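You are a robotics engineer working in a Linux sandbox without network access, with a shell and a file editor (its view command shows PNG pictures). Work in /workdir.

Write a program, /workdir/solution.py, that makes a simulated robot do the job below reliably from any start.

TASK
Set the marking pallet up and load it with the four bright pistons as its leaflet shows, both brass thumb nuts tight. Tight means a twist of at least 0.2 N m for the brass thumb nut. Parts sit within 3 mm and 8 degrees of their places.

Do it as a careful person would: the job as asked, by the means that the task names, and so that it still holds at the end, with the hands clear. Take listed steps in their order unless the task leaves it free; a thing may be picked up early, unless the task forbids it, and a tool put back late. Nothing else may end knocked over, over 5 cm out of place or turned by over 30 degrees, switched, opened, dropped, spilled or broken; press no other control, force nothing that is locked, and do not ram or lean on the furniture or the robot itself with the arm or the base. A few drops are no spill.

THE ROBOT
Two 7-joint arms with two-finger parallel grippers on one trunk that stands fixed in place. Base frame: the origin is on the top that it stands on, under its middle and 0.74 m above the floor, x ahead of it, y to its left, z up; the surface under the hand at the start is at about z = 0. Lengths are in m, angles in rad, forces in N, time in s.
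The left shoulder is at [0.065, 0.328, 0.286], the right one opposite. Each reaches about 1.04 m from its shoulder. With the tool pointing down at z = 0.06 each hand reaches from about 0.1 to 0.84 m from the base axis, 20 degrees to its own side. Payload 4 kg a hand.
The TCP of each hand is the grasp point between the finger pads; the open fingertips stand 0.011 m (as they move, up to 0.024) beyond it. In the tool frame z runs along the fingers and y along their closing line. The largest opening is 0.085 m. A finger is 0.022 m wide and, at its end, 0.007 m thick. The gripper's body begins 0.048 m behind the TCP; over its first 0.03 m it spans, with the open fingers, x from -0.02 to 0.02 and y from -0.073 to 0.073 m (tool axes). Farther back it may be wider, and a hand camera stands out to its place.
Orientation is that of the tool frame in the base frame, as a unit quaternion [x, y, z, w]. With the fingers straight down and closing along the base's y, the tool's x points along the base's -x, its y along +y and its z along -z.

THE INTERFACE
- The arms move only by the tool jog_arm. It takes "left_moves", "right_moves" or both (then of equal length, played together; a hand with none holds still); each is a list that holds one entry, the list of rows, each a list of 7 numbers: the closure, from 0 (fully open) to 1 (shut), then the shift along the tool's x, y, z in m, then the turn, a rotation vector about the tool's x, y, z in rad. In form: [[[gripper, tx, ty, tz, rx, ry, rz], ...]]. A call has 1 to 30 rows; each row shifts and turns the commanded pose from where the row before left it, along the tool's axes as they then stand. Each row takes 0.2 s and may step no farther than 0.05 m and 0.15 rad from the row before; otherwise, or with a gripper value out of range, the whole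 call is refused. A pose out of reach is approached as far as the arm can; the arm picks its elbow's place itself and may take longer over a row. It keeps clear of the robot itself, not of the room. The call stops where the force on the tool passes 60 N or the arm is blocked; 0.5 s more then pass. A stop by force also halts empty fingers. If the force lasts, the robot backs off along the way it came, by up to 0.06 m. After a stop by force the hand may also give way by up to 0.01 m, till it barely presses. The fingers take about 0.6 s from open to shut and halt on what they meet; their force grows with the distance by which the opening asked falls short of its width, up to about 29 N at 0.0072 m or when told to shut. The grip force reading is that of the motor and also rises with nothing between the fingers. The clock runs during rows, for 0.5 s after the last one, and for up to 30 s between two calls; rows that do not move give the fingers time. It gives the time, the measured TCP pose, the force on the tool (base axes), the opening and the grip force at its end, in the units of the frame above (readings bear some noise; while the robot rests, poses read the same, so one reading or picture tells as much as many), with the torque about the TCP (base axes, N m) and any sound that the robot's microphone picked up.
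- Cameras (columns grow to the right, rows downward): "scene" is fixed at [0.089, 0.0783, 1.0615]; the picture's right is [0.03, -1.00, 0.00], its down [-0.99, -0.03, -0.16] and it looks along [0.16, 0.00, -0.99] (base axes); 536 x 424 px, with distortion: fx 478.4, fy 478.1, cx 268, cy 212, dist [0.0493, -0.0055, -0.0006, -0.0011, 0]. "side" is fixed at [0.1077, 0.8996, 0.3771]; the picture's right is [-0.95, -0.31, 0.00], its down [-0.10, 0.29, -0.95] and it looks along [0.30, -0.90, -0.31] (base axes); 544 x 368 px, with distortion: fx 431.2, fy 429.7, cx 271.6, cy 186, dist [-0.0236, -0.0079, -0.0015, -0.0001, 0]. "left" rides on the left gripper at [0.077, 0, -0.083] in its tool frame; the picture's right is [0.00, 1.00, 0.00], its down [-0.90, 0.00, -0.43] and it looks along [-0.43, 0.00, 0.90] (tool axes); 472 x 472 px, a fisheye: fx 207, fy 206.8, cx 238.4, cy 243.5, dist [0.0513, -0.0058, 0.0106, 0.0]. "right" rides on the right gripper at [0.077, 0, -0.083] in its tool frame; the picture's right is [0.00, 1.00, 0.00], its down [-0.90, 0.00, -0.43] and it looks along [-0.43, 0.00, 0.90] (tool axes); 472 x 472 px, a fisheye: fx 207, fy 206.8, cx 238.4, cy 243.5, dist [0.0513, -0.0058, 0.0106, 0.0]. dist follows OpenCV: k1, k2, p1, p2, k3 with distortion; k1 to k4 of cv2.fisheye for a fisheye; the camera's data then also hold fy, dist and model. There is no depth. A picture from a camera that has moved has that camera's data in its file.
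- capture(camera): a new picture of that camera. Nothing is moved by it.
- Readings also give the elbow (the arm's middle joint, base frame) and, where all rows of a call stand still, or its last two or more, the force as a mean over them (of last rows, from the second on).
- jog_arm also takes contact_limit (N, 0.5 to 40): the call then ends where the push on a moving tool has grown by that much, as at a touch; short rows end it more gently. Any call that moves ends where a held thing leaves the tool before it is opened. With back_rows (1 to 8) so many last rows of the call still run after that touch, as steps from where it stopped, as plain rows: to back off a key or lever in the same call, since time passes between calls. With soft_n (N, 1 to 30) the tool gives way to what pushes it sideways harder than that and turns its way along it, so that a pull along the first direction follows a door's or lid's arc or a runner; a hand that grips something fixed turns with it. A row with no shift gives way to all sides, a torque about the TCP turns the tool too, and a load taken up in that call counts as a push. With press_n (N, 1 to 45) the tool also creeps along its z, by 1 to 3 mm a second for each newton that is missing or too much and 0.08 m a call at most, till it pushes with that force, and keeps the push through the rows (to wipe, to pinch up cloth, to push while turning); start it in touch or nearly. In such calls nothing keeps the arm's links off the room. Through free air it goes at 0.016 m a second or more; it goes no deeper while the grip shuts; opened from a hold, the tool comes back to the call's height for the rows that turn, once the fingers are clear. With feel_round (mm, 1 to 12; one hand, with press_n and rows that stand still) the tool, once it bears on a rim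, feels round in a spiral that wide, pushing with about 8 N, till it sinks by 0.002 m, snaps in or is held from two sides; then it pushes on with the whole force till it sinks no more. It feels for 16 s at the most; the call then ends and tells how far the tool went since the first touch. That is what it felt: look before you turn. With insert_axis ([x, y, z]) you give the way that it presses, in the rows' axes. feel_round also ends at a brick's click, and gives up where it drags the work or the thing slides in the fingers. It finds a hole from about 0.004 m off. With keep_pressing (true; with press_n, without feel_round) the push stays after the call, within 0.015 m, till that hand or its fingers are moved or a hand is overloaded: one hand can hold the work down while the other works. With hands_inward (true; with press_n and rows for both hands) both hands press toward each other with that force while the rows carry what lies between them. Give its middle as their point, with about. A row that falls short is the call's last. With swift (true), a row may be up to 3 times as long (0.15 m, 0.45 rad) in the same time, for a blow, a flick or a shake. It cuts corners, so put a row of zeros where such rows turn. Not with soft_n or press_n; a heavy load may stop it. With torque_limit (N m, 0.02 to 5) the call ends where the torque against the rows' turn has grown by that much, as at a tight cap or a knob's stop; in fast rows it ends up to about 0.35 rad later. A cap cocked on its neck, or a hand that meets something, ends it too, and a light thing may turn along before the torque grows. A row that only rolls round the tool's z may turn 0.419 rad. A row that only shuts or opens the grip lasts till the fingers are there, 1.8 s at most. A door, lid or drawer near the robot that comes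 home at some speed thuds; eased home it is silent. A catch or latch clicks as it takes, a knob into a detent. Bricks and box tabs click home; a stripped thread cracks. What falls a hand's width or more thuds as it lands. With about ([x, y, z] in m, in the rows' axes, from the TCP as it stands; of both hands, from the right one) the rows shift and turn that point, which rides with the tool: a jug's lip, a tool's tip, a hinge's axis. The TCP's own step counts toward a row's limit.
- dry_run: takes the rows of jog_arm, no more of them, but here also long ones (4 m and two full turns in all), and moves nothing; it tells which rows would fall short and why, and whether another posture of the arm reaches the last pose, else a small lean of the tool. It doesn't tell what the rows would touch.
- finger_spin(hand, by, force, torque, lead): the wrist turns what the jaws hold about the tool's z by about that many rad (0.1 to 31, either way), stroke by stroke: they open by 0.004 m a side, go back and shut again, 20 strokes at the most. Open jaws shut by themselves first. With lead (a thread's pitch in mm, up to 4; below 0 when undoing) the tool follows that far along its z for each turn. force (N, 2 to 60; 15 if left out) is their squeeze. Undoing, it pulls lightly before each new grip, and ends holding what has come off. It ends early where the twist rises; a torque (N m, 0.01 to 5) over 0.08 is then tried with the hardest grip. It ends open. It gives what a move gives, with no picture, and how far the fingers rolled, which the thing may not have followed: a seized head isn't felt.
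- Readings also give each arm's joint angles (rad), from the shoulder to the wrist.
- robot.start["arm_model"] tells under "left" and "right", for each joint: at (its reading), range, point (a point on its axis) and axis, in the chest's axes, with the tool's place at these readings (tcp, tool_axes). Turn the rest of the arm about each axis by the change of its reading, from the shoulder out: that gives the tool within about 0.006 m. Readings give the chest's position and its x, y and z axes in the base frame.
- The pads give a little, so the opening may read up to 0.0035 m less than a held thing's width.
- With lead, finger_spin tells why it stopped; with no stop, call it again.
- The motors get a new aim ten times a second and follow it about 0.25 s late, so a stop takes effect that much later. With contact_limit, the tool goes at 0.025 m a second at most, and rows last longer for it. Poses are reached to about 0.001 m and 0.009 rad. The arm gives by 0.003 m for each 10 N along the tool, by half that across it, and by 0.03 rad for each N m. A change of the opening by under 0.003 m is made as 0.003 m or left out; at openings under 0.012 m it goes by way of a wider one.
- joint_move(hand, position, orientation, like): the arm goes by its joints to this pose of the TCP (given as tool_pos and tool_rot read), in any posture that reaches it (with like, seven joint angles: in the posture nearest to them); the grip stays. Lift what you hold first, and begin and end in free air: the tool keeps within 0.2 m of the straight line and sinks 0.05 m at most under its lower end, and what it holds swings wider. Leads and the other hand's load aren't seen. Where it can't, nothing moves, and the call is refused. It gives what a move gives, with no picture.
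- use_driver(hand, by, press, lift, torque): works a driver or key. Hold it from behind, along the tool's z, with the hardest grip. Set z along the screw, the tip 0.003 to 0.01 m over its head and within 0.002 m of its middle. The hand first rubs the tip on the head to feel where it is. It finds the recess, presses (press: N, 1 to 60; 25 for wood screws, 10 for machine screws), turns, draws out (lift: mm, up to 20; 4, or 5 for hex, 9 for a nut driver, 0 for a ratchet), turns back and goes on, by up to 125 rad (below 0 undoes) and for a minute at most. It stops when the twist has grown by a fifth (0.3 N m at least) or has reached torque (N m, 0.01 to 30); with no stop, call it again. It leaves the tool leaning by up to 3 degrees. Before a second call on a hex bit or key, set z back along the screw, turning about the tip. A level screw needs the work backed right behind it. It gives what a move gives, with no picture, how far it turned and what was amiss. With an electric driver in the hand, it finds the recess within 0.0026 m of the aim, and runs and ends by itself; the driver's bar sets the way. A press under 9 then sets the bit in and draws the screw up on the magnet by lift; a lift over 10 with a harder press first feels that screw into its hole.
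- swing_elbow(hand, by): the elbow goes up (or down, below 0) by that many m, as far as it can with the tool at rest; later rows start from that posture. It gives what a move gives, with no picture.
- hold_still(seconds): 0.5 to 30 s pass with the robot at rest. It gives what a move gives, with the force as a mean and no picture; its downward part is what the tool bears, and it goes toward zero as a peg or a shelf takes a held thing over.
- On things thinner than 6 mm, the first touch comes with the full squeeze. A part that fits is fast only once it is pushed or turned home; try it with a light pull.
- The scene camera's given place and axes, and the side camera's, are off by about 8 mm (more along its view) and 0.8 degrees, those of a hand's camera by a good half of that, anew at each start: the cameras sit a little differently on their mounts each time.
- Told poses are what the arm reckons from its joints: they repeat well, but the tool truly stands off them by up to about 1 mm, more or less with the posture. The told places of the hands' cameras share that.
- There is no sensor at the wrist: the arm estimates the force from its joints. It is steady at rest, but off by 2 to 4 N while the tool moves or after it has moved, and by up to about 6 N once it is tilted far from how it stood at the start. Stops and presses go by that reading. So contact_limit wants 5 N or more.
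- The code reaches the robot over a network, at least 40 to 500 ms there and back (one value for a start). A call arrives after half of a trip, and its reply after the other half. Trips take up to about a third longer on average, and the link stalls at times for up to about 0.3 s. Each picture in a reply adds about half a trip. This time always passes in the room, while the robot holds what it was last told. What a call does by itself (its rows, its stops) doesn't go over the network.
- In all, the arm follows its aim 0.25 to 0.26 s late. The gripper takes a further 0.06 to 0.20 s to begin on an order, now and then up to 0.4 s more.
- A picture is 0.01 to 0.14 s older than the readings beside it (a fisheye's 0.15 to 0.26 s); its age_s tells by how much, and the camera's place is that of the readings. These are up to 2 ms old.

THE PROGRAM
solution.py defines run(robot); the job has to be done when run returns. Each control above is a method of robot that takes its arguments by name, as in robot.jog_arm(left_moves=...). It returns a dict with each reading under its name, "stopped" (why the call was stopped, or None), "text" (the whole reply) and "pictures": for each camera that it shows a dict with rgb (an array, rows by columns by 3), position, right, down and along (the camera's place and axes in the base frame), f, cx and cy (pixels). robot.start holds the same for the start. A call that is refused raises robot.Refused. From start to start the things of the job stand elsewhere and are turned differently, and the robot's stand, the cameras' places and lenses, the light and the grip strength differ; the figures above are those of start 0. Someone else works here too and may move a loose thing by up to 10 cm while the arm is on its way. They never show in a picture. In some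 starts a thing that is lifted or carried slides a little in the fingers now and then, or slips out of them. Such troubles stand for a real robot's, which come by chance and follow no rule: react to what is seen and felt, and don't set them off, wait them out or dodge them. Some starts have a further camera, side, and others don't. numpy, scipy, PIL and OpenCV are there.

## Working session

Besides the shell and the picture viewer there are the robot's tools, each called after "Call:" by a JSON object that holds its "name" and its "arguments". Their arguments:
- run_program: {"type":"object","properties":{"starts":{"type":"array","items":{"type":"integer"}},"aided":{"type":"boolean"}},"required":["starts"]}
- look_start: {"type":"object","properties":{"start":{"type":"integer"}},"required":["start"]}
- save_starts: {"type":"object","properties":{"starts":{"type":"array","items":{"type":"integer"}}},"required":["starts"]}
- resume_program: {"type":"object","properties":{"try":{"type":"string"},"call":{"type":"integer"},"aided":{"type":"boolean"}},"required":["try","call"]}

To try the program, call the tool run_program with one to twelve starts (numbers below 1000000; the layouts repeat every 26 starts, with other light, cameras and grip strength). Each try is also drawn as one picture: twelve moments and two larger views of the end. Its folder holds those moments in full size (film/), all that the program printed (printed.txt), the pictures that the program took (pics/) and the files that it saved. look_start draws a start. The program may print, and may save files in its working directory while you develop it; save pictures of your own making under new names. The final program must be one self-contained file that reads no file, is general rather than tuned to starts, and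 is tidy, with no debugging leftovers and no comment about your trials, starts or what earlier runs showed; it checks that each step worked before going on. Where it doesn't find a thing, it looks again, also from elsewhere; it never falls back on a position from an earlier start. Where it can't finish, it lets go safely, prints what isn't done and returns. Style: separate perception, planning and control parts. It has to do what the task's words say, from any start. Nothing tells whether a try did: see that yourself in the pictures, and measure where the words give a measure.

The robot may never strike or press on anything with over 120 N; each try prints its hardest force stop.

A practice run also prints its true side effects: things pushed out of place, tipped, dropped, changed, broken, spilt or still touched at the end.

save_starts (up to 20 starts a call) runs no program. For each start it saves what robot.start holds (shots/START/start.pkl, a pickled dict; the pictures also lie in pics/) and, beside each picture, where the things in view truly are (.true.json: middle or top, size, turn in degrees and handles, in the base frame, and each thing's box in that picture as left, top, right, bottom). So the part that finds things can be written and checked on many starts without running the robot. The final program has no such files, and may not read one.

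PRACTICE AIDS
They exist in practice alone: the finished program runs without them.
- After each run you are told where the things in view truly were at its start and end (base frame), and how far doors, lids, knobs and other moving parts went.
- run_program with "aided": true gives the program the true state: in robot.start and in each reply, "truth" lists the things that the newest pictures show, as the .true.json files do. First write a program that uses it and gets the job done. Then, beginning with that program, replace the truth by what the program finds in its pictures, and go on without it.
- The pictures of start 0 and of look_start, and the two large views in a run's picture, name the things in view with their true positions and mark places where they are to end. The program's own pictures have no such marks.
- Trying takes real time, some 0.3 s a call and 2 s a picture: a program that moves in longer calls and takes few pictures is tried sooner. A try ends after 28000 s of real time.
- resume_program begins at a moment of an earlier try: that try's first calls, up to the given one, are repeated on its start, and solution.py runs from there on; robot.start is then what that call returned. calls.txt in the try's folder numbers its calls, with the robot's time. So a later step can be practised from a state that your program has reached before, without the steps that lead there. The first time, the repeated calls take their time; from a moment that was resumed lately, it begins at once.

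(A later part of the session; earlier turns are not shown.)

```bash
cd /workdir && cat src/80_handler.py src/90_job.py; cat dev/hooks.py build.py
```

```text
# ======================================================================================
# Control: taking and putting parts
# ======================================================================================

REGRASP, ARM_CHANGE, AWKWARD = 2.0, 3.0, 8.0


class Handler:
    """Takes parts and puts them down, and checks each move by sight and by feel."""

    def __init__(self, scout):
        self.scout, self.rig, self.scene = scout, scout.rig, scout.scene
        self.shunned = []

    # ---- where a part can go ----

    def place_targets(self, part):
        """The open places for a part on which no other part lies."""
        kind, strays = part.kind, joined(other.solid for other in self.scene.strays() if other is not part)
        targets = [place_target(kind, self.scene.pallet, goal) for goal in self.scene.open_goals(kind)]
        return [t for t in targets if strays.distance(apply(t.frames[0], kind.model.hull)).min() > 0]

    def bench_targets(self, part):
        """Ways of putting a part down on the bench; on its side only if it doesn't stand upright now."""
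        kind, spots = part.kind, spare_spots(self.scene, part, [arm.chain for arm in self.rig.arms], self.rig.stand)
        may_lie = 90 in kind.falls and part.fallen
        return bench_targets(kind, spots, False) + bench_targets(kind, spots if may_lie else [], True)

    def stopovers(self, part, places_open):
        """Bench targets from which a part can go on to its place; for a fallen one any will do in the end."""
        kind, targets = part.kind, self.bench_targets(part)
        for target in targets:
            target.cost = 30 + 10 * tilt_of(target.frames[0]) if part.fallen else np.inf
        for arm in self.rig.arms:
            planner, extra = self.scout.planner(arm, part), REGRASP + ARM_CHANGE * (arm is not self.scout.arm)
            grasps = planner.grasps_for(kind, places_open)
            for target in targets:
                standing = Part(kind, target.frames[0], STEADY)
                station = planner.picking(standing, places_open, grasps, limit=target.cost - extra)
                target.cost = station.cost + extra if station else target.cost
        return [target for target in targets if np.isfinite(target.cost)]

    def best_way(self, part, targets, best=None):
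        """The cost, arm and grasp that bring a part to one of some targets, unless a better way is known."""
        for arm in sorted(self.rig.arms, key=lambda arm: arm is not self.scout.arm) if targets else ():
            extra = ARM_CHANGE * (arm is not self.scout.arm)
            station = self.scout.planner(arm, part).picking(
                part, targets, grasps_of(part.kind), self.shunned, best[0] - extra if best else np.inf)
            best = (station.cost + extra, arm, station, targets) if station else best
        return best

    def choose(self, part):
        """How to take a part: to its place if that can well be done, else to where it can be gripped anew."""
        places_open = self.place_targets(part)
        way = self.best_way(part, places_open)
        if places_open and (not way or way[0] > AWKWARD):
            way = self.best_way(part, self.stopovers(part, places_open), way)
        if not way:
            self.scout.look_at(part.middle, 0.17, part)
            self.scene.expect_change(self.scene.pallet[:3, 3], part.kind)
            raise Trouble(f"found no way to bring the {part.kind.name} to its place")
        return way[1:]

    # ---- taking ----

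    def track(self, arm, part, planned, station, enough=np.inf):
        """Looks at a part again, and gives the station's pose moved along with it."""
        kind = planned.kind
        self.scene.update(self.rig.look(arm), part, enough)
        if part.goal is not None:
            raise Trouble(f"the {kind.name} is in its place already")
        distance, angle = kind.mismatch(part.frame, planned.frame)
        if part not in self.scene.parts or part.kind is not kind or distance > 0.007 or angle > 0.3:
            self.scene.expect_change(planned.middle, kind)
            raise Trouble(f"the {kind.name} is not where it was seen")
        return kind.twin(part.frame, planned.frame, kind.is_round) @ inverse(planned.frame) @ station.tool

    def grip(self, arm, part, planned, station, tool):
        """Brings the fingers round a part and shuts them."""
        kind = part.kind
        stopped = arm.jog(tool, step=0.005, pause=1, contact_limit=9)
        if stopped and gap(arm.tool, tool)[0] > 0.003:
            raise Trouble(f"the fingers met something on their way to the {kind.name}")
        tool = self.track(arm, part, planned, station, FAIR)
        if gap(tool, arm.aim)[0] > MM or gap(tool, arm.aim)[1] > 0.03:
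            arm.jog(tool, step=0.003, contact_limit=9)
        hold = squared(kind, inverse(arm.tool) @ part.frame)
        arm.set_opening(0)
        if abs(arm.opening - kind.width_in(hold)) > 0.004:
            self.scene.expect_change(part.middle, kind)
            part.since = self.scene.epoch
            arm.set_opening(max(arm.opening, kind.width_in(hold)) + PLAY)
            raise Trouble(f"the fingers did not shut on the {kind.name}")
        self.scene.parts.remove(part)
        arm.kind, arm.hold = kind, hold

    def take(self, part):
        """Takes a part and lifts it; gives the targets at which it can be put."""
        planned = copy.copy(part)
        arm, station, targets = self.choose(part)
        self.scout.employ(arm)
        self.shunned.append(station.tool)
        self.scout.go(arm, station.entry)
        arm.set_opening(self.scout.planner(arm, part).widest_opening(part.kind.width_in(station.hold), station.tool))
        tool = self.track(arm, part, planned, station)
        if not part.trusted:
            raise Trouble(f"what was taken for a {part.kind.name} does not look like one from near")
        hover = tool @ pose(-HOVER * Z)
        arm.jog(hover)
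        try:
            self.grip(arm, part, planned, station, tool)
        except Trouble:
            arm.jog(hover)
            raise
        self.shunned.clear()
        lift = max(least_lift(arm.kind), carry_lift(arm.kind, part.frame))
        if arm.chain.refine(arm.posture, shifted(arm.aim, (lift + 0.02) * Z), 8)[1] > MM:
            lift = least_lift(arm.kind)
        arm.rise(lift, step=0.015)
        self.scout.check_load(arm)
        return targets

    # ---- putting ----

    def measure_hold(self, arm):
        """Looks at the held part and the pallet in one picture."""
        self.scout.check_load(arm)
        view = self.rig.look(arm)
        fit = self.scene.find_held(view, arm.kind, arm.tool, arm.hold)
        if fit.support > 0.4:
            arm.hold = fit.frame
        view.blockers += arm.load().moved(arm.tool).grown(MM)
        self.scene.follow_pallet(view)
        return view

    def seat_pose(self, arm, station):
        """The tool's pose that has the held part at its target."""
        frame = station.tool @ station.hold
        if station.target.goal is not None:
            frame = arm.kind.twin(self.scene.pallet @ station.target.goal, frame)
        return frame @ inverse(arm.hold)

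    def lower(self, arm, seat, slack):
        """Lets the held part down, feeling for the way in where it catches; tells whether it got near enough."""
        for attempt in range(3):
            if attempt:
                arm.feel_for_hole(10, 0.003)
            arm.rise(seat[2, 3] - 0.002 - arm.aim[2, 3], step=0.003, contact_limit=8)
            self.scout.check_load(arm)
            if arm.tool[2, 3] - seat[2, 3] < slack:
                return True
        return False

    def swing_tab(self, arm, seat, offset):
        """Dips the held pin into a tab that lies off the pallet's hole, and draws it over that hole."""
        arm.jog(shifted(seat, offset + (PIN.entry + 0.002) * Z))
        if not self.lower(arm, seat, PIN.entry - TAB_HEIGHT * MM / 2):
            return False
        if arm.tool[2, 3] - seat[2, 3] > 0.005:
            arm.jog(shifted(arm.aim, MM * Z - offset), step=0.003)
        return True

    def insert(self, arm, station):
        """Lines the held part up over its target by sight and lets it down; tells whether it got there."""
        kind, goal = arm.kind, station.target.goal
        entry = 0.0 if goal is None else kind.entry
        seat = self.seat_pose(arm, station)
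        arm.jog(shifted(seat, (arm.aim[2, 3] - seat[2, 3]) * Z))
        arm.jog(shifted(seat, (entry + 0.007) * Z), step=0.005, pause=1, contact_limit=12)
        view = self.measure_hold(arm)
        seat = self.seat_pose(arm, station)
        if gap(arm.tool, shifted(seat, (entry + 0.007) * Z))[0] > 0.012:
            return False
        if goal is None:
            return self.lower(arm, shifted(seat, -0.004 * Z), np.inf)
        if kind is PIN:
            self.scene.follow_tab(view, goal)
        if kind is PIN and norm(offset := self.scene.tab_offset(goal)) > 0.8 * MM:
            if not self.swing_tab(arm, seat, offset):
                return False
        else:
            arm.jog(shifted(seat, (entry + 0.002) * Z))
        return self.lower(arm, shifted(seat, kind.proud * Z), 0.0025 if kind in PISTONS else 0.005)

    def bring(self, arm, targets):
        """Carries the held part to one of some targets; gives the station if it's ready to be let go there."""
        shunned = []
        for _ in range(4):
            station = self.scout.planner(arm).placing(arm.kind, arm.hold, targets, shunned) if targets else None
            if station is None:
                break
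            if not self.scout.reach(arm, station.entry):
                shunned.append(station.tool)
                continue
            arm.play([np.zeros(6)])
            self.measure_hold(arm)
            seat = self.seat_pose(arm, station)
            targets = [t if t.goal is None else place_target(arm.kind, self.scene.pallet, t.goal) for t in targets]
            if gap(seat, station.tool)[0] > 0.02 or gap(seat, station.tool)[1] > 0.2:
                continue
            height = arm.aim[2, 3]
            if self.insert(arm, station):
                return station
            arm.rise(max(0.0, height - arm.aim[2, 3]), step=0.012)
        return None

    def draw_back(self, arm, width):
        """Opens the fingers, lifts them clear and gives a picture of what they held."""
        arm.set_opening(max(arm.opening, width + PLAY))
        arm.rise(0.05, step=0.012, pause=1)
        return self.rig.look(arm)

    def let_go(self, arm, station):
        """Releases the held part, and looks whether it stays where it was put."""
        scene, kind, goal, frame = self.scene, arm.kind, station.target.goal, arm.tool @ arm.hold
        if goal is not None:
            frame = shifted(kind.twin(scene.pallet @ goal, frame, kind.symmetry == 1), kind.proud * Z)
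        arm.kind = None
        view = self.draw_back(arm, kind.width_in(arm.hold))
        part = scene.find_seated(view, kind, frame)
        scene.parts.append(part)
        if kind is PIN and goal is not None:
            scene.follow_tab(view, goal)
        scene.notice_seated(part, DOUBTFUL)
        if part.goal is not None or part.score > SURE and scene.stud_under(part) is not None:
            scene.follow_pallet(view)
        else:
            scene.expect_change(frame[:3, 3], kind)
            scene.update(view, part)
        arm.rise(max(0.0, arm.chain.tool(station.entry)[2, 3] - arm.aim[2, 3]))

    def put(self, targets):
        """Puts the held part at one of some targets, or failing that on the bench."""
        arm = self.scout.arm
        station = self.bring(arm, targets)
        if station is None:
            self.put_aside(arm)
        else:
            self.let_go(arm, station)

    def put_aside(self, arm):
        """Puts the held part on a free spot of the bench, or failing that right where it is."""
        station = self.bring(arm, self.bench_targets(Part(arm.kind, arm.tool @ arm.hold, LEANING)))
        if station is None:
            arm.rise(-apply(arm.tool, arm.balls()[:, :3])[:, 2].min(), step=0.004, contact_limit=8)
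            station = Station(arm.tool, arm.posture, 0.0, Target(None), arm.hold)
        self.let_go(arm, station)

    # ---- the thumb nuts ----

    def felt_twist(self, arm):
        """Turns a nut a little with the hardest grip; its twist is what the wrist loses on letting go."""
        arm.set_opening(0)
        arm.jog(arm.aim @ flat_pose(0, 0, 0, 0.1))
        gripped = arm.torque[2]
        arm.set_opening(NUT.width + PLAY)
        return gripped - arm.torque[2]

    def screw_down(self, arm, tool):
        """Spins a nut down its stud and tightens it; tells whether it is felt to be tight.

        A leaning hand wanders off the nut as it spins, so it is set back on it more often.
        """
        stint = 15.0 if np.pi - tilt_of(tool) < 0.02 else 5.0
        for spun in np.arange(0, 80, stint):
            height = max(NUT.proud - spun / (2 * np.pi) * THREAD_PITCH * MM, MM)
            aim = shifted(tool @ flat_pose(0, 0, 0, yaw_of(inverse(tool) @ arm.aim)), height * Z)
            arm.set_opening(NUT.width + 2 * PLAY)
            if arm.jog(aim, step=0.005, contact_limit=9) and gap(arm.tool, aim)[0] > 0.004:
                return False
            if arm.spin(stint, 1.6 * TIGHT, THREAD_PITCH):
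                arm.make_room_to_roll(0.9)
                twists = []
                while len(twists) < 8 and max(twists, default=0) < 1.25 * TIGHT:
                    twists.append(self.felt_twist(arm))
                if max(twists) > TIGHT:
                    return True
        return False

    def tighten(self, nut):
        """Tightens a nut that sits on its stud; it counts once it is felt to be tight and seen to be down."""
        scene, seat = self.scene, self.scene.pallet @ self.scene.stud_under(nut)
        ways = [(arm, self.scout.planner(arm, nut).spinning(seat)) for arm in self.rig.arms]
        arm, station = min(((arm, station) for arm, station in ways if station), default=(None, None),
                           key=lambda way: way[1].cost + ARM_CHANGE * (way[0] is not self.scout.arm))
        if station is None:
            raise Trouble("found no way to turn the thumb nut")
        self.scout.employ(arm)
        self.scout.go(arm, station.entry)
        tight = self.screw_down(arm, station.tool)
        view = self.draw_back(arm, NUT.width + PLAY)
        seen = scene.find_seated(view, NUT, seat, nut)
        if tight:
            scene.claim_goal(seen)
        if seen.goal is None:
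            scene.expect_change(seat[:3, 3], NUT)
            scene.update(view, nut)
            raise Trouble("a thumb nut is not tight yet")
        vars(nut).update(vars(seen))
# ======================================================================================
# Control: the job
# ======================================================================================


class Job:
    """Works through the leaflet's steps in their order."""

    def __init__(self, robot):
        self.scout = Scout(robot)
        self.handler, self.scene = Handler(self.scout), self.scout.scene

    def find(self, kind):
        """The loose parts of a kind, the surest first; looks round where something may have changed."""
        scene, scout = self.scene, self.scout
        changed, scene.changed = scene.changed, None
        if changed is not None and norm(changed[:2] - scene.pallet[:2, 3]) < 0.2:
            scout.inspect()
        if scene.missing(kind):
            scene.ground.searched[:] = False
            if changed is not None:
                scout.look_at(changed, 0.22)
            scout.search([kind], scene.middle() if changed is None else changed)
        parts = [part for part in scene.loose(kind) if part.trusted or part.score > LIKELY and not part.fallen]
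        return sorted(parts, key=lambda part: (not part.trusted, part not in scene.strays(), -part.score))

    def advance(self, kind):
        """Brings one more part of a kind to its place, or nearer to it."""
        parts = self.find(kind)
        if self.scene.next_kind() is not kind:
            return
        if not parts:
            raise Trouble(f"found no {kind.name}")
        part = parts[0]
        if kind in PISTONS:
            self.scout.find_bore(part)
        if self.scene.stud_under(part) is not None:
            self.handler.tighten(part)
        elif part in self.scene.loose(kind):
            self.handler.put(self.handler.take(part))

    def work(self):
        """Each step gets some spare tries, and the pallet is inspected before the next one begins."""
        tries = {kind: 8 + 2 * len(kind.goals) for kind in STEPS}
        while (kind := self.scene.next_kind()) and tries[kind]:
            tries[kind] -= 1
            try:
                self.advance(kind)
                if not self.scene.open_goals(kind):
                    self.scout.inspect()
            except Trouble as trouble:
                print(trouble)
                self.free_hands()

    def free_hands(self):
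        for arm in self.scout.rig.arms:
            if arm.kind:
                with contextlib.suppress(Trouble):
                    self.handler.put_aside(arm)

    def finish(self):
        """Lets go, takes the hands away and reports."""
        self.free_hands()
        for arm in self.scout.rig.arms:
            if arm.rest is not None:
                with contextlib.suppress(Trouble):
                    self.scout.park(arm)
        undone = [f"{len(goals)} x {kind.name}" for kind in STEPS if (goals := self.scene.open_goals(kind))]
        print("Not done: " + ", ".join(undone) if undone else "The pallet is set up and loaded; both nuts are tight.")


def run(robot):
    job = Job(robot)
    try:
        job.scout.survey()
        job.work()
    except Trouble as trouble:
        print(trouble)
    job.finish()


# ---------------- dev hooks ----------------
import pickle, time, sys, os, traceback
np.set_printoptions(precision=3, suppress=True, linewidth=220)
def show(F): return '(%.1f %.1f %.1f) yaw %.1f tilt %.1f' % (*(F[:3, 3] * 1000), np.degrees(yaw_of(F)), np.degrees(tilt_of(F)))
def rel(A, B):
    D = inverse(A) @ B
    return 'd %s r %s' % ((D[:3, 3] * 1000).round(1), np.degrees(rotvec(D[:3, :3])).round(1))
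DEV = dict(n=0, job=None)
class Recorder:
    def __init__(s, robot):
        s._r, s.Refused, s.start = robot, robot.Refused, robot.start
        s.f = type(robot).__name__ != 'Fake'
        s.dump('start', {}, robot.start)
    def dump(s, name, kw, r):
        if not s.f: return
        if isinstance(r, dict):
            r = dict(r); r['pictures'] = {c: {**p, 'rgb': int(np.asarray(p['rgb']).sum())} for c, p in r.get('pictures', {}).items()}
        with open('log_%02d.pkl' % (DEV['n'] // 150), 'ab') as f: pickle.dump((name, kw, r), f)
    def __getattr__(s, name):
        def call(**kw):
            DEV['n'] += 1
            try: r = getattr(s._r, name)(**kw)
            except s.Refused as e:
                s.dump(name, kw, str(e)); print('  #%d REFUSED' % DEV['n'], name, e); raise
            s.dump(name, kw, r)
            if name == 'capture': print('  #%d capture' % DEV['n']); return r
            side = kw.get('hand') or ('left' if 'left_moves' in kw else 'right')
            extra = ' | '.join(l.replace('the force on the tool changed by as much as was asked; the commanded pose now lies on the row\'s line, as far along as the tool got', 'TOUCH').replace(' (left hand)', '').replace('the left tool went since the first touch', 'went') for l in r['text'].split('\n') if not l.startswith(('time', 'left_', 'right_', 'chest', 'right joints', 'left joints')))
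            opts = {k: v for k, v in kw.items() if k not in ('hand', 'position', 'orientation', 'like', 'left_moves', 'right_moves', 'insert_axis')}
            p = np.array(r[side + '_tool_pos']) * 1000
            aim = [a for a in DEV['job'].scout.rig.arms if a.side == side][0].aim
            err = (p - aim[:3, 3] * 1000).round(1) if name == 'jog_arm' else ''
            print('  #%d %s %s %s %s e%s F%s op %.1f t %.0f %s' % (DEV['n'], side[0], name[:5], opts or '', p.round(1), err, np.array(r[side + '_ft_force']), r[side + '_opening'] * 1000, r['time'], extra))
            return r
        return call
def trace(cls, name, after=None, before=None):
    f = getattr(cls, name)
    def g(*a, **k):
        if before: before(*a, **k)
        t = time.process_time(); r = f(*a, **k)
        if after: after(r, time.process_time() - t, *a, **k)
        return r
    setattr(cls, name, g)
def ptxt(p): return '%s %s sc %.2f gr %.2f %s' % (p.kind.name, show(p.frame), p.score, p.grain * 1000, 'S' if p.spread is STEADY else 'L') + (' bore %.1f' % p.bore if p.kind in PISTONS else '')
def before_update(sc, view, focus=None, enough=0): DEV['parts'] = list(sc.parts); DEV['old'] = None if focus is None else focus.frame
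def after_update(r, t, sc, view, focus=None, enough=0):
    for p in sc.parts:
        if p not in DEV['parts']: print('     + ' + ptxt(p))
    for p in DEV['parts']:
        if p not in sc.parts: print('     - ' + ptxt(p))
    if focus is not None: print('     focus', ptxt(focus), rel(DEV['old'], focus.frame))
    if t > 3: print('     update %.1f s' % t)
trace(Scene, 'update', after_update, before_update)
_held = Scene.find_held
Scene.find_held = lambda sc, *a: _held(*a)
trace(Scene, 'find_held', lambda r, t, sc, v, k, tool, hold: print('     held sup %.2f n %d' % (r.support, r.counts[0]), 'shift', ((apply(r.frame, k.model.middle) - apply(hold, k.model.middle)) * 1000).round(1), 'rot', np.degrees(rotvec(r.frame[:3, :3] @ hold[:3, :3].T)).round(1)))
trace(Scene, 'fit_loaded_pallet', lambda r, t, sc, v, F, reaches: reaches and print('     pallet sup %.2f n %d' % (r.support, r.counts[0]), rel(sc.pallet, r.frame)))
trace(Handler, 'felt_twist', lambda r, t, *a: print('== TWIST %.3f' % r))
trace(Scout, 'inspect', None, lambda s: print('== INSPECT'))
trace(Scene, 'find_seated', lambda r, t, sc, v, k, F, *a: print('     seated', ptxt(r), 'vs release', rel(F, r.frame), 'vs goal', min((rel(sc.pallet @ g, k.twin(r.frame, sc.pallet @ g)) for g in k.goals if norm((sc.pallet @ g - r.frame)[:2, 3]) < .02), default='')))
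trace(Scene, 'follow_tab', lambda r, t, sc, v, g: print('     tab hole off by', (sc.tab_offset(g) * 1000).round(1)))
trace(Planner, 'spinning', lambda r, t, *a: print('== SPIN', None if r is None else 'lean %.0f cost %.1f' % (180 - np.degrees(tilt_of(r.tool)), r.cost)))
trace(Handler, 'choose', lambda r, t, j, p: print('== PICK', ptxt(p), r[0].side, 'cost %.1f pitch %.0f' % (r[1].cost, 180 - np.degrees(tilt_of(r[1].hold))), 'goal' if r[1].target.goal is not None else 'STAGE', '%.1fs' % t))
trace(Planner, 'placing', lambda r, t, *a: print('== PUT', None if r is None else '%s cost %.1f' % (show(r.tool @ r.hold), r.cost)))
trace(Scout, 'calibrate', lambda r, t, j, a: print('== mount', show(a.mount), 'pallet', show(j.scene.pallet)))
trace(Scout, 'survey', lambda r, t, j: print('== SURVEY\n' + '\n'.join('     ' + ptxt(p) for p in sorted(j.scene.parts, key=lambda p: p.kind.name))))
def save_state(j, kind):
    j = j.scout
    if not j.rig.robot.f: return
    sc = j.scene
    st = dict(n=DEV['n'], start={k: v for k, v in DEV['start'].items() if k != 'pictures'}, arm=j.arm.side, ground={k: getattr(sc.ground, k).astype(bool) for k in ('bare', 'filled', 'searched')}, clutter=vars(sc.clutter),
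              scene={k: getattr(sc, k) for k in ('pallet', 'kit', 'leaflets', 'bench_end', 'changed')},
              arms={a.side: dict(mount=a.mount, rest=a.rest, closure=a.closure, aim=a.aim) for a in j.rig.arms},
              parts=[(STEPS.index(p.kind), p.frame, p.spread is STEADY, p.score, p.grain, [i for i, g in enumerate(p.kind.goals) if g is p.goal], p.bore) for p in sc.parts], upset=[STEPS.index(k) for k in sc.upset])
    pickle.dump(st, open('state_%03d.pkl' % DEV['n'], 'wb')); print('== STATE', DEV['n'], kind.name)
trace(Job, 'advance', None, save_state)
_run, _init = run, Job.__init__
def init(j, robot):
    _init(j, robot); DEV['job'] = j
Job.__init__ = init
def load_state(j):
    st, sc = DEV['state'], j.scene
    vars(sc).update(st['scene']); vars(sc.ground).update(st['ground']); sc.ground.filled = sc.ground.filled.astype(int); sc.clutter = Solid(**st['clutter'])
    for a in j.rig.arms:
        vars(a).update(st['arms'][a.side])
        if a.side == st['arm']: j.arm = a
    sc.upset |= {STEPS[k] for k in st.get('upset', [])}
    for k, F, steady, score, grain, g, *bore in st['parts']:
        sc.parts.append(Part(STEPS[k], F, STEADY if steady else LEANING, score, 0, grain, STEPS[k].goals[g[0]] if g else None, 0, 0))
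def run(robot):
    DEV['start'] = robot.start
    if RESUME:
        st = DEV['state'] = pickle.load(open(RESUME, 'rb')); DEV['n'] = st['n']
        robot.start.setdefault('arm_model', st['start']['arm_model']); robot.start.setdefault('pictures', {})
        Scout.survey = load_state
    t = time.time()
    try: _run(Recorder(robot))
    except Exception: print('CRASH'); traceback.print_exc(file=sys.stdout)
    print('real %.0f s cpu %.0f s calls %d' % (time.time() - t, time.process_time(), DEV['n']))
import glob,sys
def source(): return "\n\n".join(open(f).read() for f in sorted(glob.glob('/workdir/src/*.py')))
if __name__=='__main__':
    s=source(); a=sys.argv[1:]
    if a and a[0]=='dev':
        s+="\nRESUME = %r\n"%(a[1] if len(a)>1 and a[1]!='-' else None)+open('/workdir/dev/hooks.py').read()
        if len(a)>2: s+=open(a[2]).read()
    compile(s,'solution.py','exec'); open('/workdir/solution.py','w').write(s); print(len(s.split('\n')),'lines')
```

```bash
cd /workdir && grep -n "" runs/023_start9/printed.txt | awk '/STATE 354/,/STATE 474/' | cut -c1-190 | head -230
```

```text
583:== STATE 354 spacer sleeve
584:== PICK spacer sleeve (438.5 822.5 20.0) yaw -1.1 tilt 0.0 sc 1.07 gr 0.67 S left cost 0.4 pitch 8 goal 0.9s
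585:  #355 l joint  [435.5 811.  145.5] e F[-0.2 -1.6 -0.5] op 84.8 t 710 
586:  #356 l jog_a  [435.3 811.  145.7] e[-0.1 -0.1 -0.4] F[-0.2 -1.6 -0.4] op 42.8 t 711 
587:  #357 capture
588:     focus spacer sleeve (438.3 822.5 20.0) yaw -1.5 tilt 0.0 sc 1.00 gr 0.99 S d [-0.2 -0.   0. ] r [ 0.  -0.  -0.4]
589:  #358 l jog_a  [435.3 811.  145.7] e[ 0.1 -0.1 -0.4] F[-0.2 -1.6 -0.4] op 42.8 t 712 
590:  #359 l jog_a {'contact_limit': 9} [437.  820.6  76.3] e[-0.7  0.1 -0.5] F[-0.3 -2.2  0.8] op 42.8 t 716 
591:  #360 capture
592:     focus spacer sleeve (438.3 822.5 20.0) yaw -1.8 tilt 0.0 sc 0.95 gr 0.68 S d [-0.  0.  0.] r [ 0.  -0.  -0.3]
593:  #361 l jog_a  [437.3 820.8  76.8] e[-0.4  0.3  0. ] F[ 0.6 -3.4  0.5] op 18.0 t 718 
594:  #362 l jog_a  [437.5 820.6 175.5] e[-0.2  0.1 -1.3] F[ 0. -1. -3.] op 18.0 t 720 
595:== PUT (337.0 557.1 18.0) yaw 130.1 tilt 0.0 cost 0.3
596:  #363 l joint  [435.8 808.1 175.5] e F[ 0.5 -2.4 -0.1] op 0.0 t 722 stopped: the held thing left the tool; the commanded pose is now the measured one
597:the spacer sleeve slipped out of the fingers
598:== STATE 363 spacer sleeve
599:  #364 l joint  [361.6 828.4 137. ] e F[ 0.1 -1.9 -0.2] op 0.0 t 727 
600:  #365 l jog_a  [361.7 828.4 136.7] e[ 0.3  0.4 -0.3] F[ 0.1 -2.  -0.2] op 85.2 t 728 
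601:  #366 capture
602:     + spacer sleeve (432.0 801.3 28.8) yaw -14.6 tilt 90.0 sc 0.91 gr 0.97 S
603:== PICK spacer sleeve (438.8 871.1 20.0) yaw 2.9 tilt 0.0 sc 1.04 gr 0.92 S left cost 0.3 pitch 0 goal 0.1s
604:  #367 l joint  [439.1 871.3 146.9] e F[-0.9 -1.9 -0.8] op 85.2 t 731 
605:  #368 l jog_a  [438.9 871.4 147. ] e[0.1 0.3 0.1] F[-0.4 -1.9 -0.7] op 43.7 t 732 
606:  #369 capture
607:     focus spacer sleeve (438.7 870.7 20.0) yaw 2.6 tilt 0.0 sc 1.03 gr 0.99 S d [-0.2 -0.3 -0. ] r [ 0.  -0.  -0.4]
608:  #370 l jog_a  [438.2 870.7 146.7] e[-0.5 -0.  -0.2] F[-0.6 -2.2 -1. ] op 43.7 t 734 
609:  #371 l jog_a {'contact_limit': 9} [438.2 870.6  77. ] e[-0.5 -0.1  0.1] F[ 0.4 -1.1  1.1] op 43.7 t 737 
610:  #372 capture
611:     focus spacer sleeve (438.6 870.8 20.0) yaw 2.8 tilt 0.0 sc 1.05 gr 0.69 S d [-0.   0.1  0. ] r [0.  0.  0.2]
612:  #373 l jog_a  [438.3 870.7  77.5] e[-0.4 -0.   0.6] F[ 0.4 -1.2  1.2] op 17.3 t 739 
613:  #374 l jog_a  [438.2 870.3 177.1] e[-0.5 -0.4  0.2] F[ 2.3 -1.2 -1.1] op 17.3 t 741 
614:== PUT (337.0 557.1 18.0) yaw -15.3 tilt 0.0 cost 0.4
615:  #375 l joint  [423.4 722.9 191.2] e F[ 0.7 -0.4  1.2] op 17.3 t 743 
616:  #376 l joint  [336.6 556.8 177. ] e F[ 0.2 -1.9  0.5] op 17.3 t 746 
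617:  #377 l jog_a  [336.8 557.1 176.9] e[ 0.1 -0.2 -0.1] F[ 0.2 -1.9  0.4] op 17.3 t 746 
618:  #378 capture
619:     held sup 0.81 n 74 shift [-0.4 -0.3  0.3] rot [ 0.2 -0.  -0. ]
620:     pallet sup 0.91 n 233 d [ 0.8 -0.3  0.2] r [-0.  -0.  -0.1]
621:  #379 l jog_a  [336.8 557.1 176.9] e[-0.4  0.4 -0.1] F[ 0.2 -1.9  0.4] op 17.3 t 747 
622:  #380 l jog_a {'contact_limit': 12} [337.1 557.4 154.9] e[-0.1  0.7  0.6] F[-1.2 -0.4  0.5] op 17.3 t 749 
623:  #381 capture
624:     held sup 0.80 n 72 shift [-0.2  0.3  0.2] rot [ 0.2  0.1 -0. ]
625:     pallet sup 0.91 n 221 d [ 0.3 -0.2  0.4] r [-0. -0. -0.]
626:  #382 l jog_a  [337.6 557.1 149. ] e[-0.1  0.2 -0.5] F[-0.8 -1.6 -2.4] op 17.3 t 750 
627:  #383 l jog_a {'contact_limit': 8} [337.3 557.1 130.7] e[-0.4  0.2 57.2] F[ 0.7 -2.3  0.5] op 17.3 t 752 stopped in row 9: TOUCH
628:  #384 l jog_a {'press_n': 10, 'feel_round': 3.0} [335.5 557.2  75.2] e[ -2.2   0.3 -55.5] F[ 1.6 -1.3  1.8] op 17.3 t 763 went: [-0.0015, 0.0005, 0.0] | stopped in row 2: it sank and be
629:  #385 l jog_a {'contact_limit': 8} [335.5 557.4  75.2] e[0.  0.2 1.7] F[ 0.8 -1.9  6.6] op 17.3 t 764 
630:  #386 l jog_a  [335.5 557.4  75.1] e[0.  0.2 1.6] F[ 1.5 -1.1  1.3] op 26.4 t 765 
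631:  #387 l jog_a  [335.3 557.1 123.2] e[-0.2 -0.1 -0.3] F[ 0.  -1.6 -1.4] op 26.4 t 767 
632:  #388 capture
633:     seated spacer sleeve (336.5 557.3 17.9) yaw -16.0 tilt 0.1 sc 0.87 gr 1.01 S vs release d [-1.1  0.1 -0.1] r [-0.   0.1 -0. ] vs goal d [-1.   0.4 -0.1] r [-0.   0.1 -0. ]
634:     pallet sup 0.93 n 207 d [-0.  -0.1  0.4] r [ 0. -0. -0.]
635:  #389 l jog_a  [335.7 556.4 177.1] e[ 0.2 -0.8  0.1] F[ 1.2 -0.9 -1.4] op 26.4 t 768 
636:== STATE 389 spacer sleeve
637:== PICK spacer sleeve (432.0 801.1 28.8) yaw -15.0 tilt 90.0 sc 0.92 gr 0.87 S left cost 5.2 pitch 50 goal 1.6s
638:  #390 l joint  [476.2 592.  129.1] e F[ 1.9 -3.7 -1.6] op 26.4 t 772 
639:  #391 l joint  [406.7 706.5 100.1] e F[ 0.9 -1.1 -1.6] op 26.4 t 775 
640:  #392 l jog_a  [406.8 706.7 100.2] e[ 0.1  0.2 -0.1] F[ 0.9 -1.1 -1.4] op 26.4 t 776 
641:  #393 capture
642:     focus spacer sleeve (430.0 802.9 28.8) yaw -14.5 tilt 90.0 sc 0.95 gr 0.98 S d [-2.4  0.  -1.2] r [-0.   0.5  0. ]
643:  #394 l jog_a  [405.4 707.7 100.1] e[-0.  -0.4 -0.2] F[ 1.3 -2.7 -0.3] op 26.4 t 777 
644:  #395 l jog_a {'contact_limit': 9} [417.2 751.6  46.6] e[ 0.5 -0.1 -0.1] F[ 0.9 -2.9  0.3] op 26.4 t 781 
645:  #396 capture
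646:     focus spacer sleeve (429.7 801.7 28.8) yaw -14.5 tilt 90.0 sc 0.83 gr 0.67 S d [0.  0.  1.2] r [-0.  0.  0.]
647:  #397 l jog_a {'contact_limit': 9} [416.3 750.5  46.7] e[-0.2  0.   0. ] F[ 0.6 -2.6 -0.7] op 26.4 t 782 
648:  #398 l jog_a  [416.6 750.5  47. ] e[0.1 0.  0.3] F[ 3.2 -2.8 -0.6] op 18.0 t 783 
649:  #399 l jog_a  [417.  750.4 146.7] e[ 0.5 -0.1  0. ] F[ 1.1 -1.8 -0.6] op 18.0 t 785 
650:== PUT (161.7 566.8 18.0) yaw 26.9 tilt 0.0 cost 2.5
651:  #400 REFUSED joint_move it found no way there; nothing moved
652:  #401 l jog_a {'contact_limit': 12} [417.2 751.  176.6] e[ 0.7  0.5 -0.1] F[-0.2 -0.3 -2.4] op 18.0 t 787 
653:  #402 REFUSED joint_move it found no way there; nothing moved
654:  #403 l jog_a {'contact_limit': 12} [416.4 750.7 207. ] e[-0.1  0.2  0.3] F[ 2.8 -0.8 -1.5] op 18.0 t 789 
655:  #404 REFUSED joint_move it found no way there; nothing moved
656:  #405 l jog_a {'contact_limit': 12} [416.4 751.1 237.2] e[-0.1  0.6  0.5] F[ 0.5 -1.5 -2.8] op 18.0 t 791 
657:== PUT (161.7 566.8 18.0) yaw 56.9 tilt 0.0 cost 2.6
658:  #406 REFUSED joint_move it found no way there; nothing moved
659:  #407 l jog_a {'contact_limit': 12} [416.5 751.4 267.8] e[0.  0.9 1.1] F[ 1.9 -2.1 -2.6] op 18.0 t 794 
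660:  #408 REFUSED joint_move it found no way there; nothing moved
661:  #409 REFUSED joint_move it found no way there; nothing moved
662:== PUT (161.7 566.8 18.0) yaw 86.9 tilt 0.0 cost 2.7
663:  #410 REFUSED joint_move it found no way there; nothing moved
664:  #411 REFUSED joint_move it found no way there; nothing moved
665:  #412 REFUSED joint_move it found no way there; nothing moved
666:== PUT (161.7 566.8 18.0) yaw -3.1 tilt 0.0 cost 3.3
667:  #413 REFUSED joint_move it found no way there; nothing moved
668:  #414 REFUSED joint_move it found no way there; nothing moved
669:  #415 REFUSED joint_move it found no way there; nothing moved
670:== PUT (41.4 788.6 8.8) yaw 45.1 tilt 90.0 cost 2.3
671:  #416 l joint  [ 78.7 750.5 146.4] e F[ 4.1  1.4 -1.4] op 18.0 t 798 
672:  #417 l jog_a  [ 78.9 750.5 146.3] e[ 0.  -0.6 -0.4] F[ 4.1  1.3 -1.4] op 18.0 t 799 
673:  #418 capture
674:     held sup 0.95 n 91 shift [ 0.6  0.6 -0.5] rot [ 0.1 -0.2 -0.2]
675:     pallet sup 0.00 n 0 d [-0.  0.  0.] r [0. 0. 0.]
676:  #419 l jog_a  [ 78.9 750.5 146.4] e[ 0.4  0.  -0.3] F[ 4.2  1.3 -1.5] op 18.0 t 800 
677:  #420 l jog_a {'contact_limit': 12} [ 78.  750.7  32.2] e[-0.5  0.2 -0.7] F[ 2.5  0.4 -0.2] op 18.0 t 805 
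678:  #421 capture
679:     held sup 0.83 n 92 shift [ 0.3 -0.4 -0.3] rot [-0.3 -0.   0.4]
680:     pallet sup 0.00 n 0 d [-0.  0.  0.] r [0. 0. 0.]
681:  #422 l jog_a {'contact_limit': 8} [ 77.9 750.4  26.9] e[-0.6 -0.1  7.5] F[ 2.7  2.4 -1. ] op 18.0 t 807 stopped in row 5: TOUCH
682:  #423 l jog_a  [ 78.4 751.1  26.9] e[-0.1  0.6  0. ] F[ 1.5  1.4 -0.5] op 26.8 t 808 
683:  #424 l jog_a  [ 78.  750.8  76.5] e[-0.5  0.3 -0.4] F[ 1.5  2.3 -2. ] op 26.8 t 810 
684:  #425 capture
685:     seated spacer sleeve (40.4 787.9 10.0) yaw 45.0 tilt 90.0 sc 0.94 gr 0.93 L vs release d [-0.6 -0.2  0.1] r [-0.   0.4  0. ] vs goal 
686:     focus spacer sleeve (40.3 787.9 8.9) yaw 45.0 tilt 89.8 sc 0.93 gr 0.90 L d [-0.  -1.1 -0.1] r [-0.2 -0.  -0. ]
687:  #426 l jog_a  [ 77.4 750.8 146.4] e[-1.1  0.3 -0.3] F[ 3.5  0.3 -2. ] op 26.8 t 812 
688:== STATE 426 spacer sleeve
689:== PICK spacer sleeve (40.3 787.9 8.9) yaw 45.0 tilt 89.8 sc 0.93 gr 0.90 L left cost 5.0 pitch 50 goal 1.4s
690:  #427 l joint  [109.5 717.7  80.1] e F[ 2.1  0.1 -2.1] op 26.8 t 815 
691:  #428 l jog_a  [109.5 718.1  80.5] e[ 0.3 -0.6 -0.3] F[ 2.2  0.2 -2.2] op 26.8 t 816 
692:  #429 capture
693:     focus spacer sleeve (39.9 788.6 8.2) yaw 45.1 tilt 86.5 sc 0.94 gr 0.98 L d [ 0.2 -0.7 -0.8] r [-3.3  0.1  0. ]
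694:  #430 l jog_a  [106.2 722.   85.5] e[ 0.4 -0.5 -0.1] F[ 2.3 -0.2 -1.2] op 26.8 t 817 
695:  #431 l jog_a {'contact_limit': 9} [ 76.2 751.8  28.3] e[-0.2 -0.2 -1. ] F[ 5.   0.1 -2.9] op 26.8 t 821 
696:  #432 capture
697:     focus spacer sleeve (40.2 788.6 9.3) yaw 44.6 tilt 90.6 sc 0.76 gr 0.67 L d [0.3 1.  0.3] r [ 4.1 -0.5  0. ]
698:  #433 l jog_a {'contact_limit': 9} [ 77.6 750.8  26.5] e[ 0.1  0.1 -0.1] F[ 3.2 -0.4  3.5] op 26.8 t 822 
699:  #434 l jog_a  [ 77.8 750.6  26.8] e[ 0.3 -0.1  0.2] F[ 3.1 -0.3  1.4] op 18.0 t 823 
700:  #435 l jog_a  [ 77.8 751.  145.8] e[ 0.3  0.3 -0.9] F[ 2.3  1.7 -2.7] op 18.0 t 825 
701:== PUT (161.7 566.8 18.0) yaw 41.9 tilt 0.0 cost 2.5
702:  #436 REFUSED joint_move it found no way there; nothing moved
703:  #437 l jog_a {'contact_limit': 12} [ 77.  750.8 176.5] e[-0.5  0.1 -0.2] F[1.6 1.9 0.2] op 18.0 t 828 
704:  #438 REFUSED joint_move it found no way there; nothing moved
705:  #439 l jog_a {'contact_limit': 12} [ 77.2 750.9 206.8] e[-0.3  0.2  0.1] F[ 3.3  1.4 -2.1] op 18.0 t 830 
706:  #440 REFUSED joint_move it found no way there; nothing moved
707:  #441 l jog_a {'contact_limit': 12} [ 77.5 750.2 236.9] e[ 0.  -0.5  0.2] F[ 2.7  0.3 -1.4] op 18.0 t 832 
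708:== PUT (161.7 566.8 18.0) yaw 71.9 tilt 0.0 cost 2.5
709:  #442 REFUSED joint_move it found no way there; nothing moved
710:  #443 l jog_a {'contact_limit': 12} [ 77.9 750.6 267.2] e[ 0.4 -0.1  0.5] F[ 3.7  1.2 -2.4] op 18.0 t 834 
711:  #444 REFUSED joint_move it found no way there; nothing moved
712:  #445 REFUSED joint_move it found no way there; nothing moved
713:== PUT (161.7 566.8 18.0) yaw 11.9 tilt 0.0 cost 2.8
714:  #446 REFUSED joint_move it found no way there; nothing moved
715:  #447 REFUSED joint_move it found no way there; nothing moved
716:  #448 REFUSED joint_move it found no way there; nothing moved
717:== PUT (161.7 566.8 18.0) yaw 71.9 tilt 0.0 cost 7.5
718:  #449 REFUSED joint_move it found no way there; nothing moved
719:  #450 REFUSED joint_move it found no way there; nothing moved
720:  #451 REFUSED joint_move it found no way there; nothing moved
721:== PUT (470.0 500.0 0.0) yaw 45.1 tilt 0.0 cost 2.4
722:  #452 REFUSED joint_move it found no way there; nothing moved
723:  #453 REFUSED joint_move it found no way there; nothing moved
724:  #454 REFUSED joint_move it found no way there; nothing moved
725:== PUT (420.0 590.0 0.0) yaw 45.1 tilt 0.0 cost 2.5
726:  #455 REFUSED joint_move it found no way there; nothing moved
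727:  #456 REFUSED joint_move it found no way there; nothing moved
728:  #457 REFUSED joint_move it found no way there; nothing moved
729:== PUT (160.0 750.0 0.0) yaw 105.1 tilt 0.0 cost 2.5
730:  #458 REFUSED joint_move it found no way there; nothing moved
731:  #459 REFUSED joint_move it found no way there; nothing moved
732:  #460 REFUSED joint_move it found no way there; nothing moved
733:== PUT (470.0 500.0 0.0) yaw 15.1 tilt 0.0 cost 2.5
734:  #461 l joint  [377.5 880.2 275.3] e F[ 2.2 -2.9 -0.6] op 18.0 t 840 
735:  #462 REFUSED joint_move it found no way there; nothing moved
736:  #463 REFUSED joint_move it found no way there; nothing moved
737:  #464 REFUSED joint_move it found no way there; nothing moved
738:  #465 l jog_a {'contact_limit': 8} [377.1 880.3 158.6] e[ -0.2  -0.4 127.9] F[ 1.4 -3.6 -2.8] op 17.3 t 847 
739:  #466 l jog_a {'contact_limit': 8} [377.4 880.7  49.6] e[ 0.1  0.  18.9] F[ 1.2 -3.4  1. ] op 17.3 t 853 stopped in row 30: TOUCH
740:  #467 l jog_a  [377.5 881.   50.4] e[0.2 0.3 0.8] F[ 3.7 -1.4  2.5] op 26.4 t 854 
741:  #468 l jog_a  [377.  879.9  99.6] e[-0.3 -0.8 -0. ] F[ 2.7 -1.7  0.8] op 26.4 t 856 
742:  #469 capture
743:     seated spacer sleeve (374.2 933.9 31.1) yaw 57.2 tilt 84.4 sc 0.15 gr 0.90 L vs release d [ 0.1  0.3 -0.7] r [0.7 0.8 0.1] vs goal 
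744:     focus spacer sleeve (427.1 914.4 8.8) yaw -138.7 tilt 90.0 sc 0.73 gr 1.07 S d [ 17.8 -48.5  31.7] r [ -52.8 -148.9  -19. ]
745:  #470 l jog_a  [376.9 880.1  99.7] e[-0.4 -0.6  0.1] F[ 2.6 -1.7  0.8] op 26.4 t 857 
746:== STATE 470 spacer sleeve
747:== PICK spacer sleeve (427.1 914.4 8.8) yaw -138.7 tilt 90.0 sc 0.73 gr 1.07 S left cost 8.9 pitch 90 STAGE 13.8s
748:  #471 l joint  [491.7 943.   64.1] e F[ 1.  -0.8 -0.5] op 26.4 t 875 
749:  #472 l joint  [399.6 946.5  99.9] e F[ 1.  -1.7 -0.7] op 26.4 t 879 
750:  #473 l jog_a  [399.6 946.6 100. ] e[0.6 0.2 0.3] F[ 1.  -1.7 -0.9] op 43.2 t 880 
751:  #474 capture
752:     - spacer sleeve (427.1 914.4 8.8) yaw -138.7 tilt 90.0 sc 0.73 gr 1.07 S
753:     focus spacer sleeve (427.1 914.4 8.8) yaw -138.7 tilt 90.0 sc 0.73 gr 1.07 S d [0. 0. 0.] r [0. 0. 0.]
754:the spacer sleeve is not where it was seen
755:== STATE 474 spacer sleeve
```

```bash
cd /workdir && cat dev/replay.py && cat dev/views.py && grep -c REFUSED runs/0[12]*/printed.txt | grep -v ":0"
```

```text
"""exec this, then: job=replay('runs/009_start17', upto=N, src=False). Uses the run's own solution.py unless src=True."""
import sys,pickle,glob,os,time,io,contextlib
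sys.path.insert(0,'/workdir')
import numpy as np, cv2
class End(BaseException): pass
PICS={}
def load_log(d):
    out=[]
    for g in sorted(glob.glob(d+'/log_*.pkl')):
        f=open(g,'rb')
        while True:
            try: out.append(pickle.load(f))
            except Exception: break
    for g in glob.glob(d+'/pics/*.png'): PICS[int(cv2.imread(g).sum())]=g
    return out
def decode(r):
    r=dict(r); r['pictures']={c:{**p,'rgb':cv2.imread(PICS[p['rgb']])[...,::-1].copy()} for c,p in r.get('pictures',{}).items()}; return r
class Fake:
    replay=1
    class Refused(Exception): pass
    def __init__(s,d,upto): s.log=load_log(d); s.start=decode(s.log[0][2]); s.i=0; s.upto=upto
    def __getattr__(s,name):
        def call(**kw):
            s.i+=1
            if s.i>=len(s.log) or DEV['n']>s.upto: raise End
            n,k,r=s.log[s.i]
            if n!=name: print('DIVERGED at',DEV['n'],n,name); raise End
            if isinstance(r,str): raise s.Refused(r)
            return decode(r)
        return call
def load_code(d,src=False):
    text=open(d+'/solution.py').read()
    if src:
        import build; text=build.source()+'\nRESUME=None\n'+open('/workdir/dev/hooks.py').read()
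    exec(compile(text,'sol','exec'),globals())
    lib=open('/workdir/dev/lib.py').read()
    exec(lib[lib.index('def crop('):],globals())
def play(d,upto=10**6,quiet=True):
    with contextlib.redirect_stdout(io.StringIO() if quiet else sys.stdout):
        try: run(Fake(d,upto))
        except End: pass
        except Trouble as e: print('TROUBLE',e,file=sys.stderr)
    return DEV['job']
"""views_of(run) -> {call: View} with the calibrated mounts and robot blockers, without replaying"""
exec(open('/workdir/dev/replay.py').read())
import re
def views_of(run,src=True):
    d='/workdir/runs/'+run; log=load_log(d)
    if 'View' not in globals(): load_code(d,src)
    sts=sorted(glob.glob(d+'/state_*.pkl')); st=pickle.load(open(sts[-1],'rb'))
    off=int(re.search(r'#(\d+)',open(d+'/printed.txt').read()).group(1))-1
    class R: start={**st['start'],**log[0][2]}
    rig=Rig(R); out={}
    for n,(name,kw,r) in enumerate(log):
        if isinstance(r,str) or n==0: continue
        if name!='capture':
            for a in rig.arms: a.read(r)
            continue
        (cam,p),=decode(r)['pictures'].items()
        if cam not in st['arms'] or st['arms'][cam]['mount'] is None: continue
        v=rig.view(p); v.frame=v.told@st['arms'][cam]['mount']; v.trust=1; a=[a for a in rig.arms if a.side==cam][0]; v.tool=a.tool; v.opening=a.opening; out[n+off]=v
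    return out
def scene_at(run,n):
    f=[f for f in sorted(glob.glob('/workdir/runs/%s/state_*.pkl'%run)) if int(f[-7:-4])<=n][-1]; st=pickle.load(open(f,'rb')); sc=Scene()
    vars(sc).update(st['scene']); sc.clutter=Solid(**st['clutter'])
    for k,F,steady,score,grain,g,*_ in st['parts']: sc.parts.append(Part(STEPS[k],F,STEADY if steady else LEANING,score,0,grain,STEPS[k].goals[g[0]] if g else None))
    return sc
runs/020_start4/printed.txt:9
runs/020_start6/printed.txt:1
runs/021_start20/printed.txt:6
runs/021_start4/printed.txt:10
runs/021_start6/printed.txt:1
runs/022_start19/printed.txt:3
runs/023_start25/printed.txt:3
runs/023_start9/printed.txt:36
```

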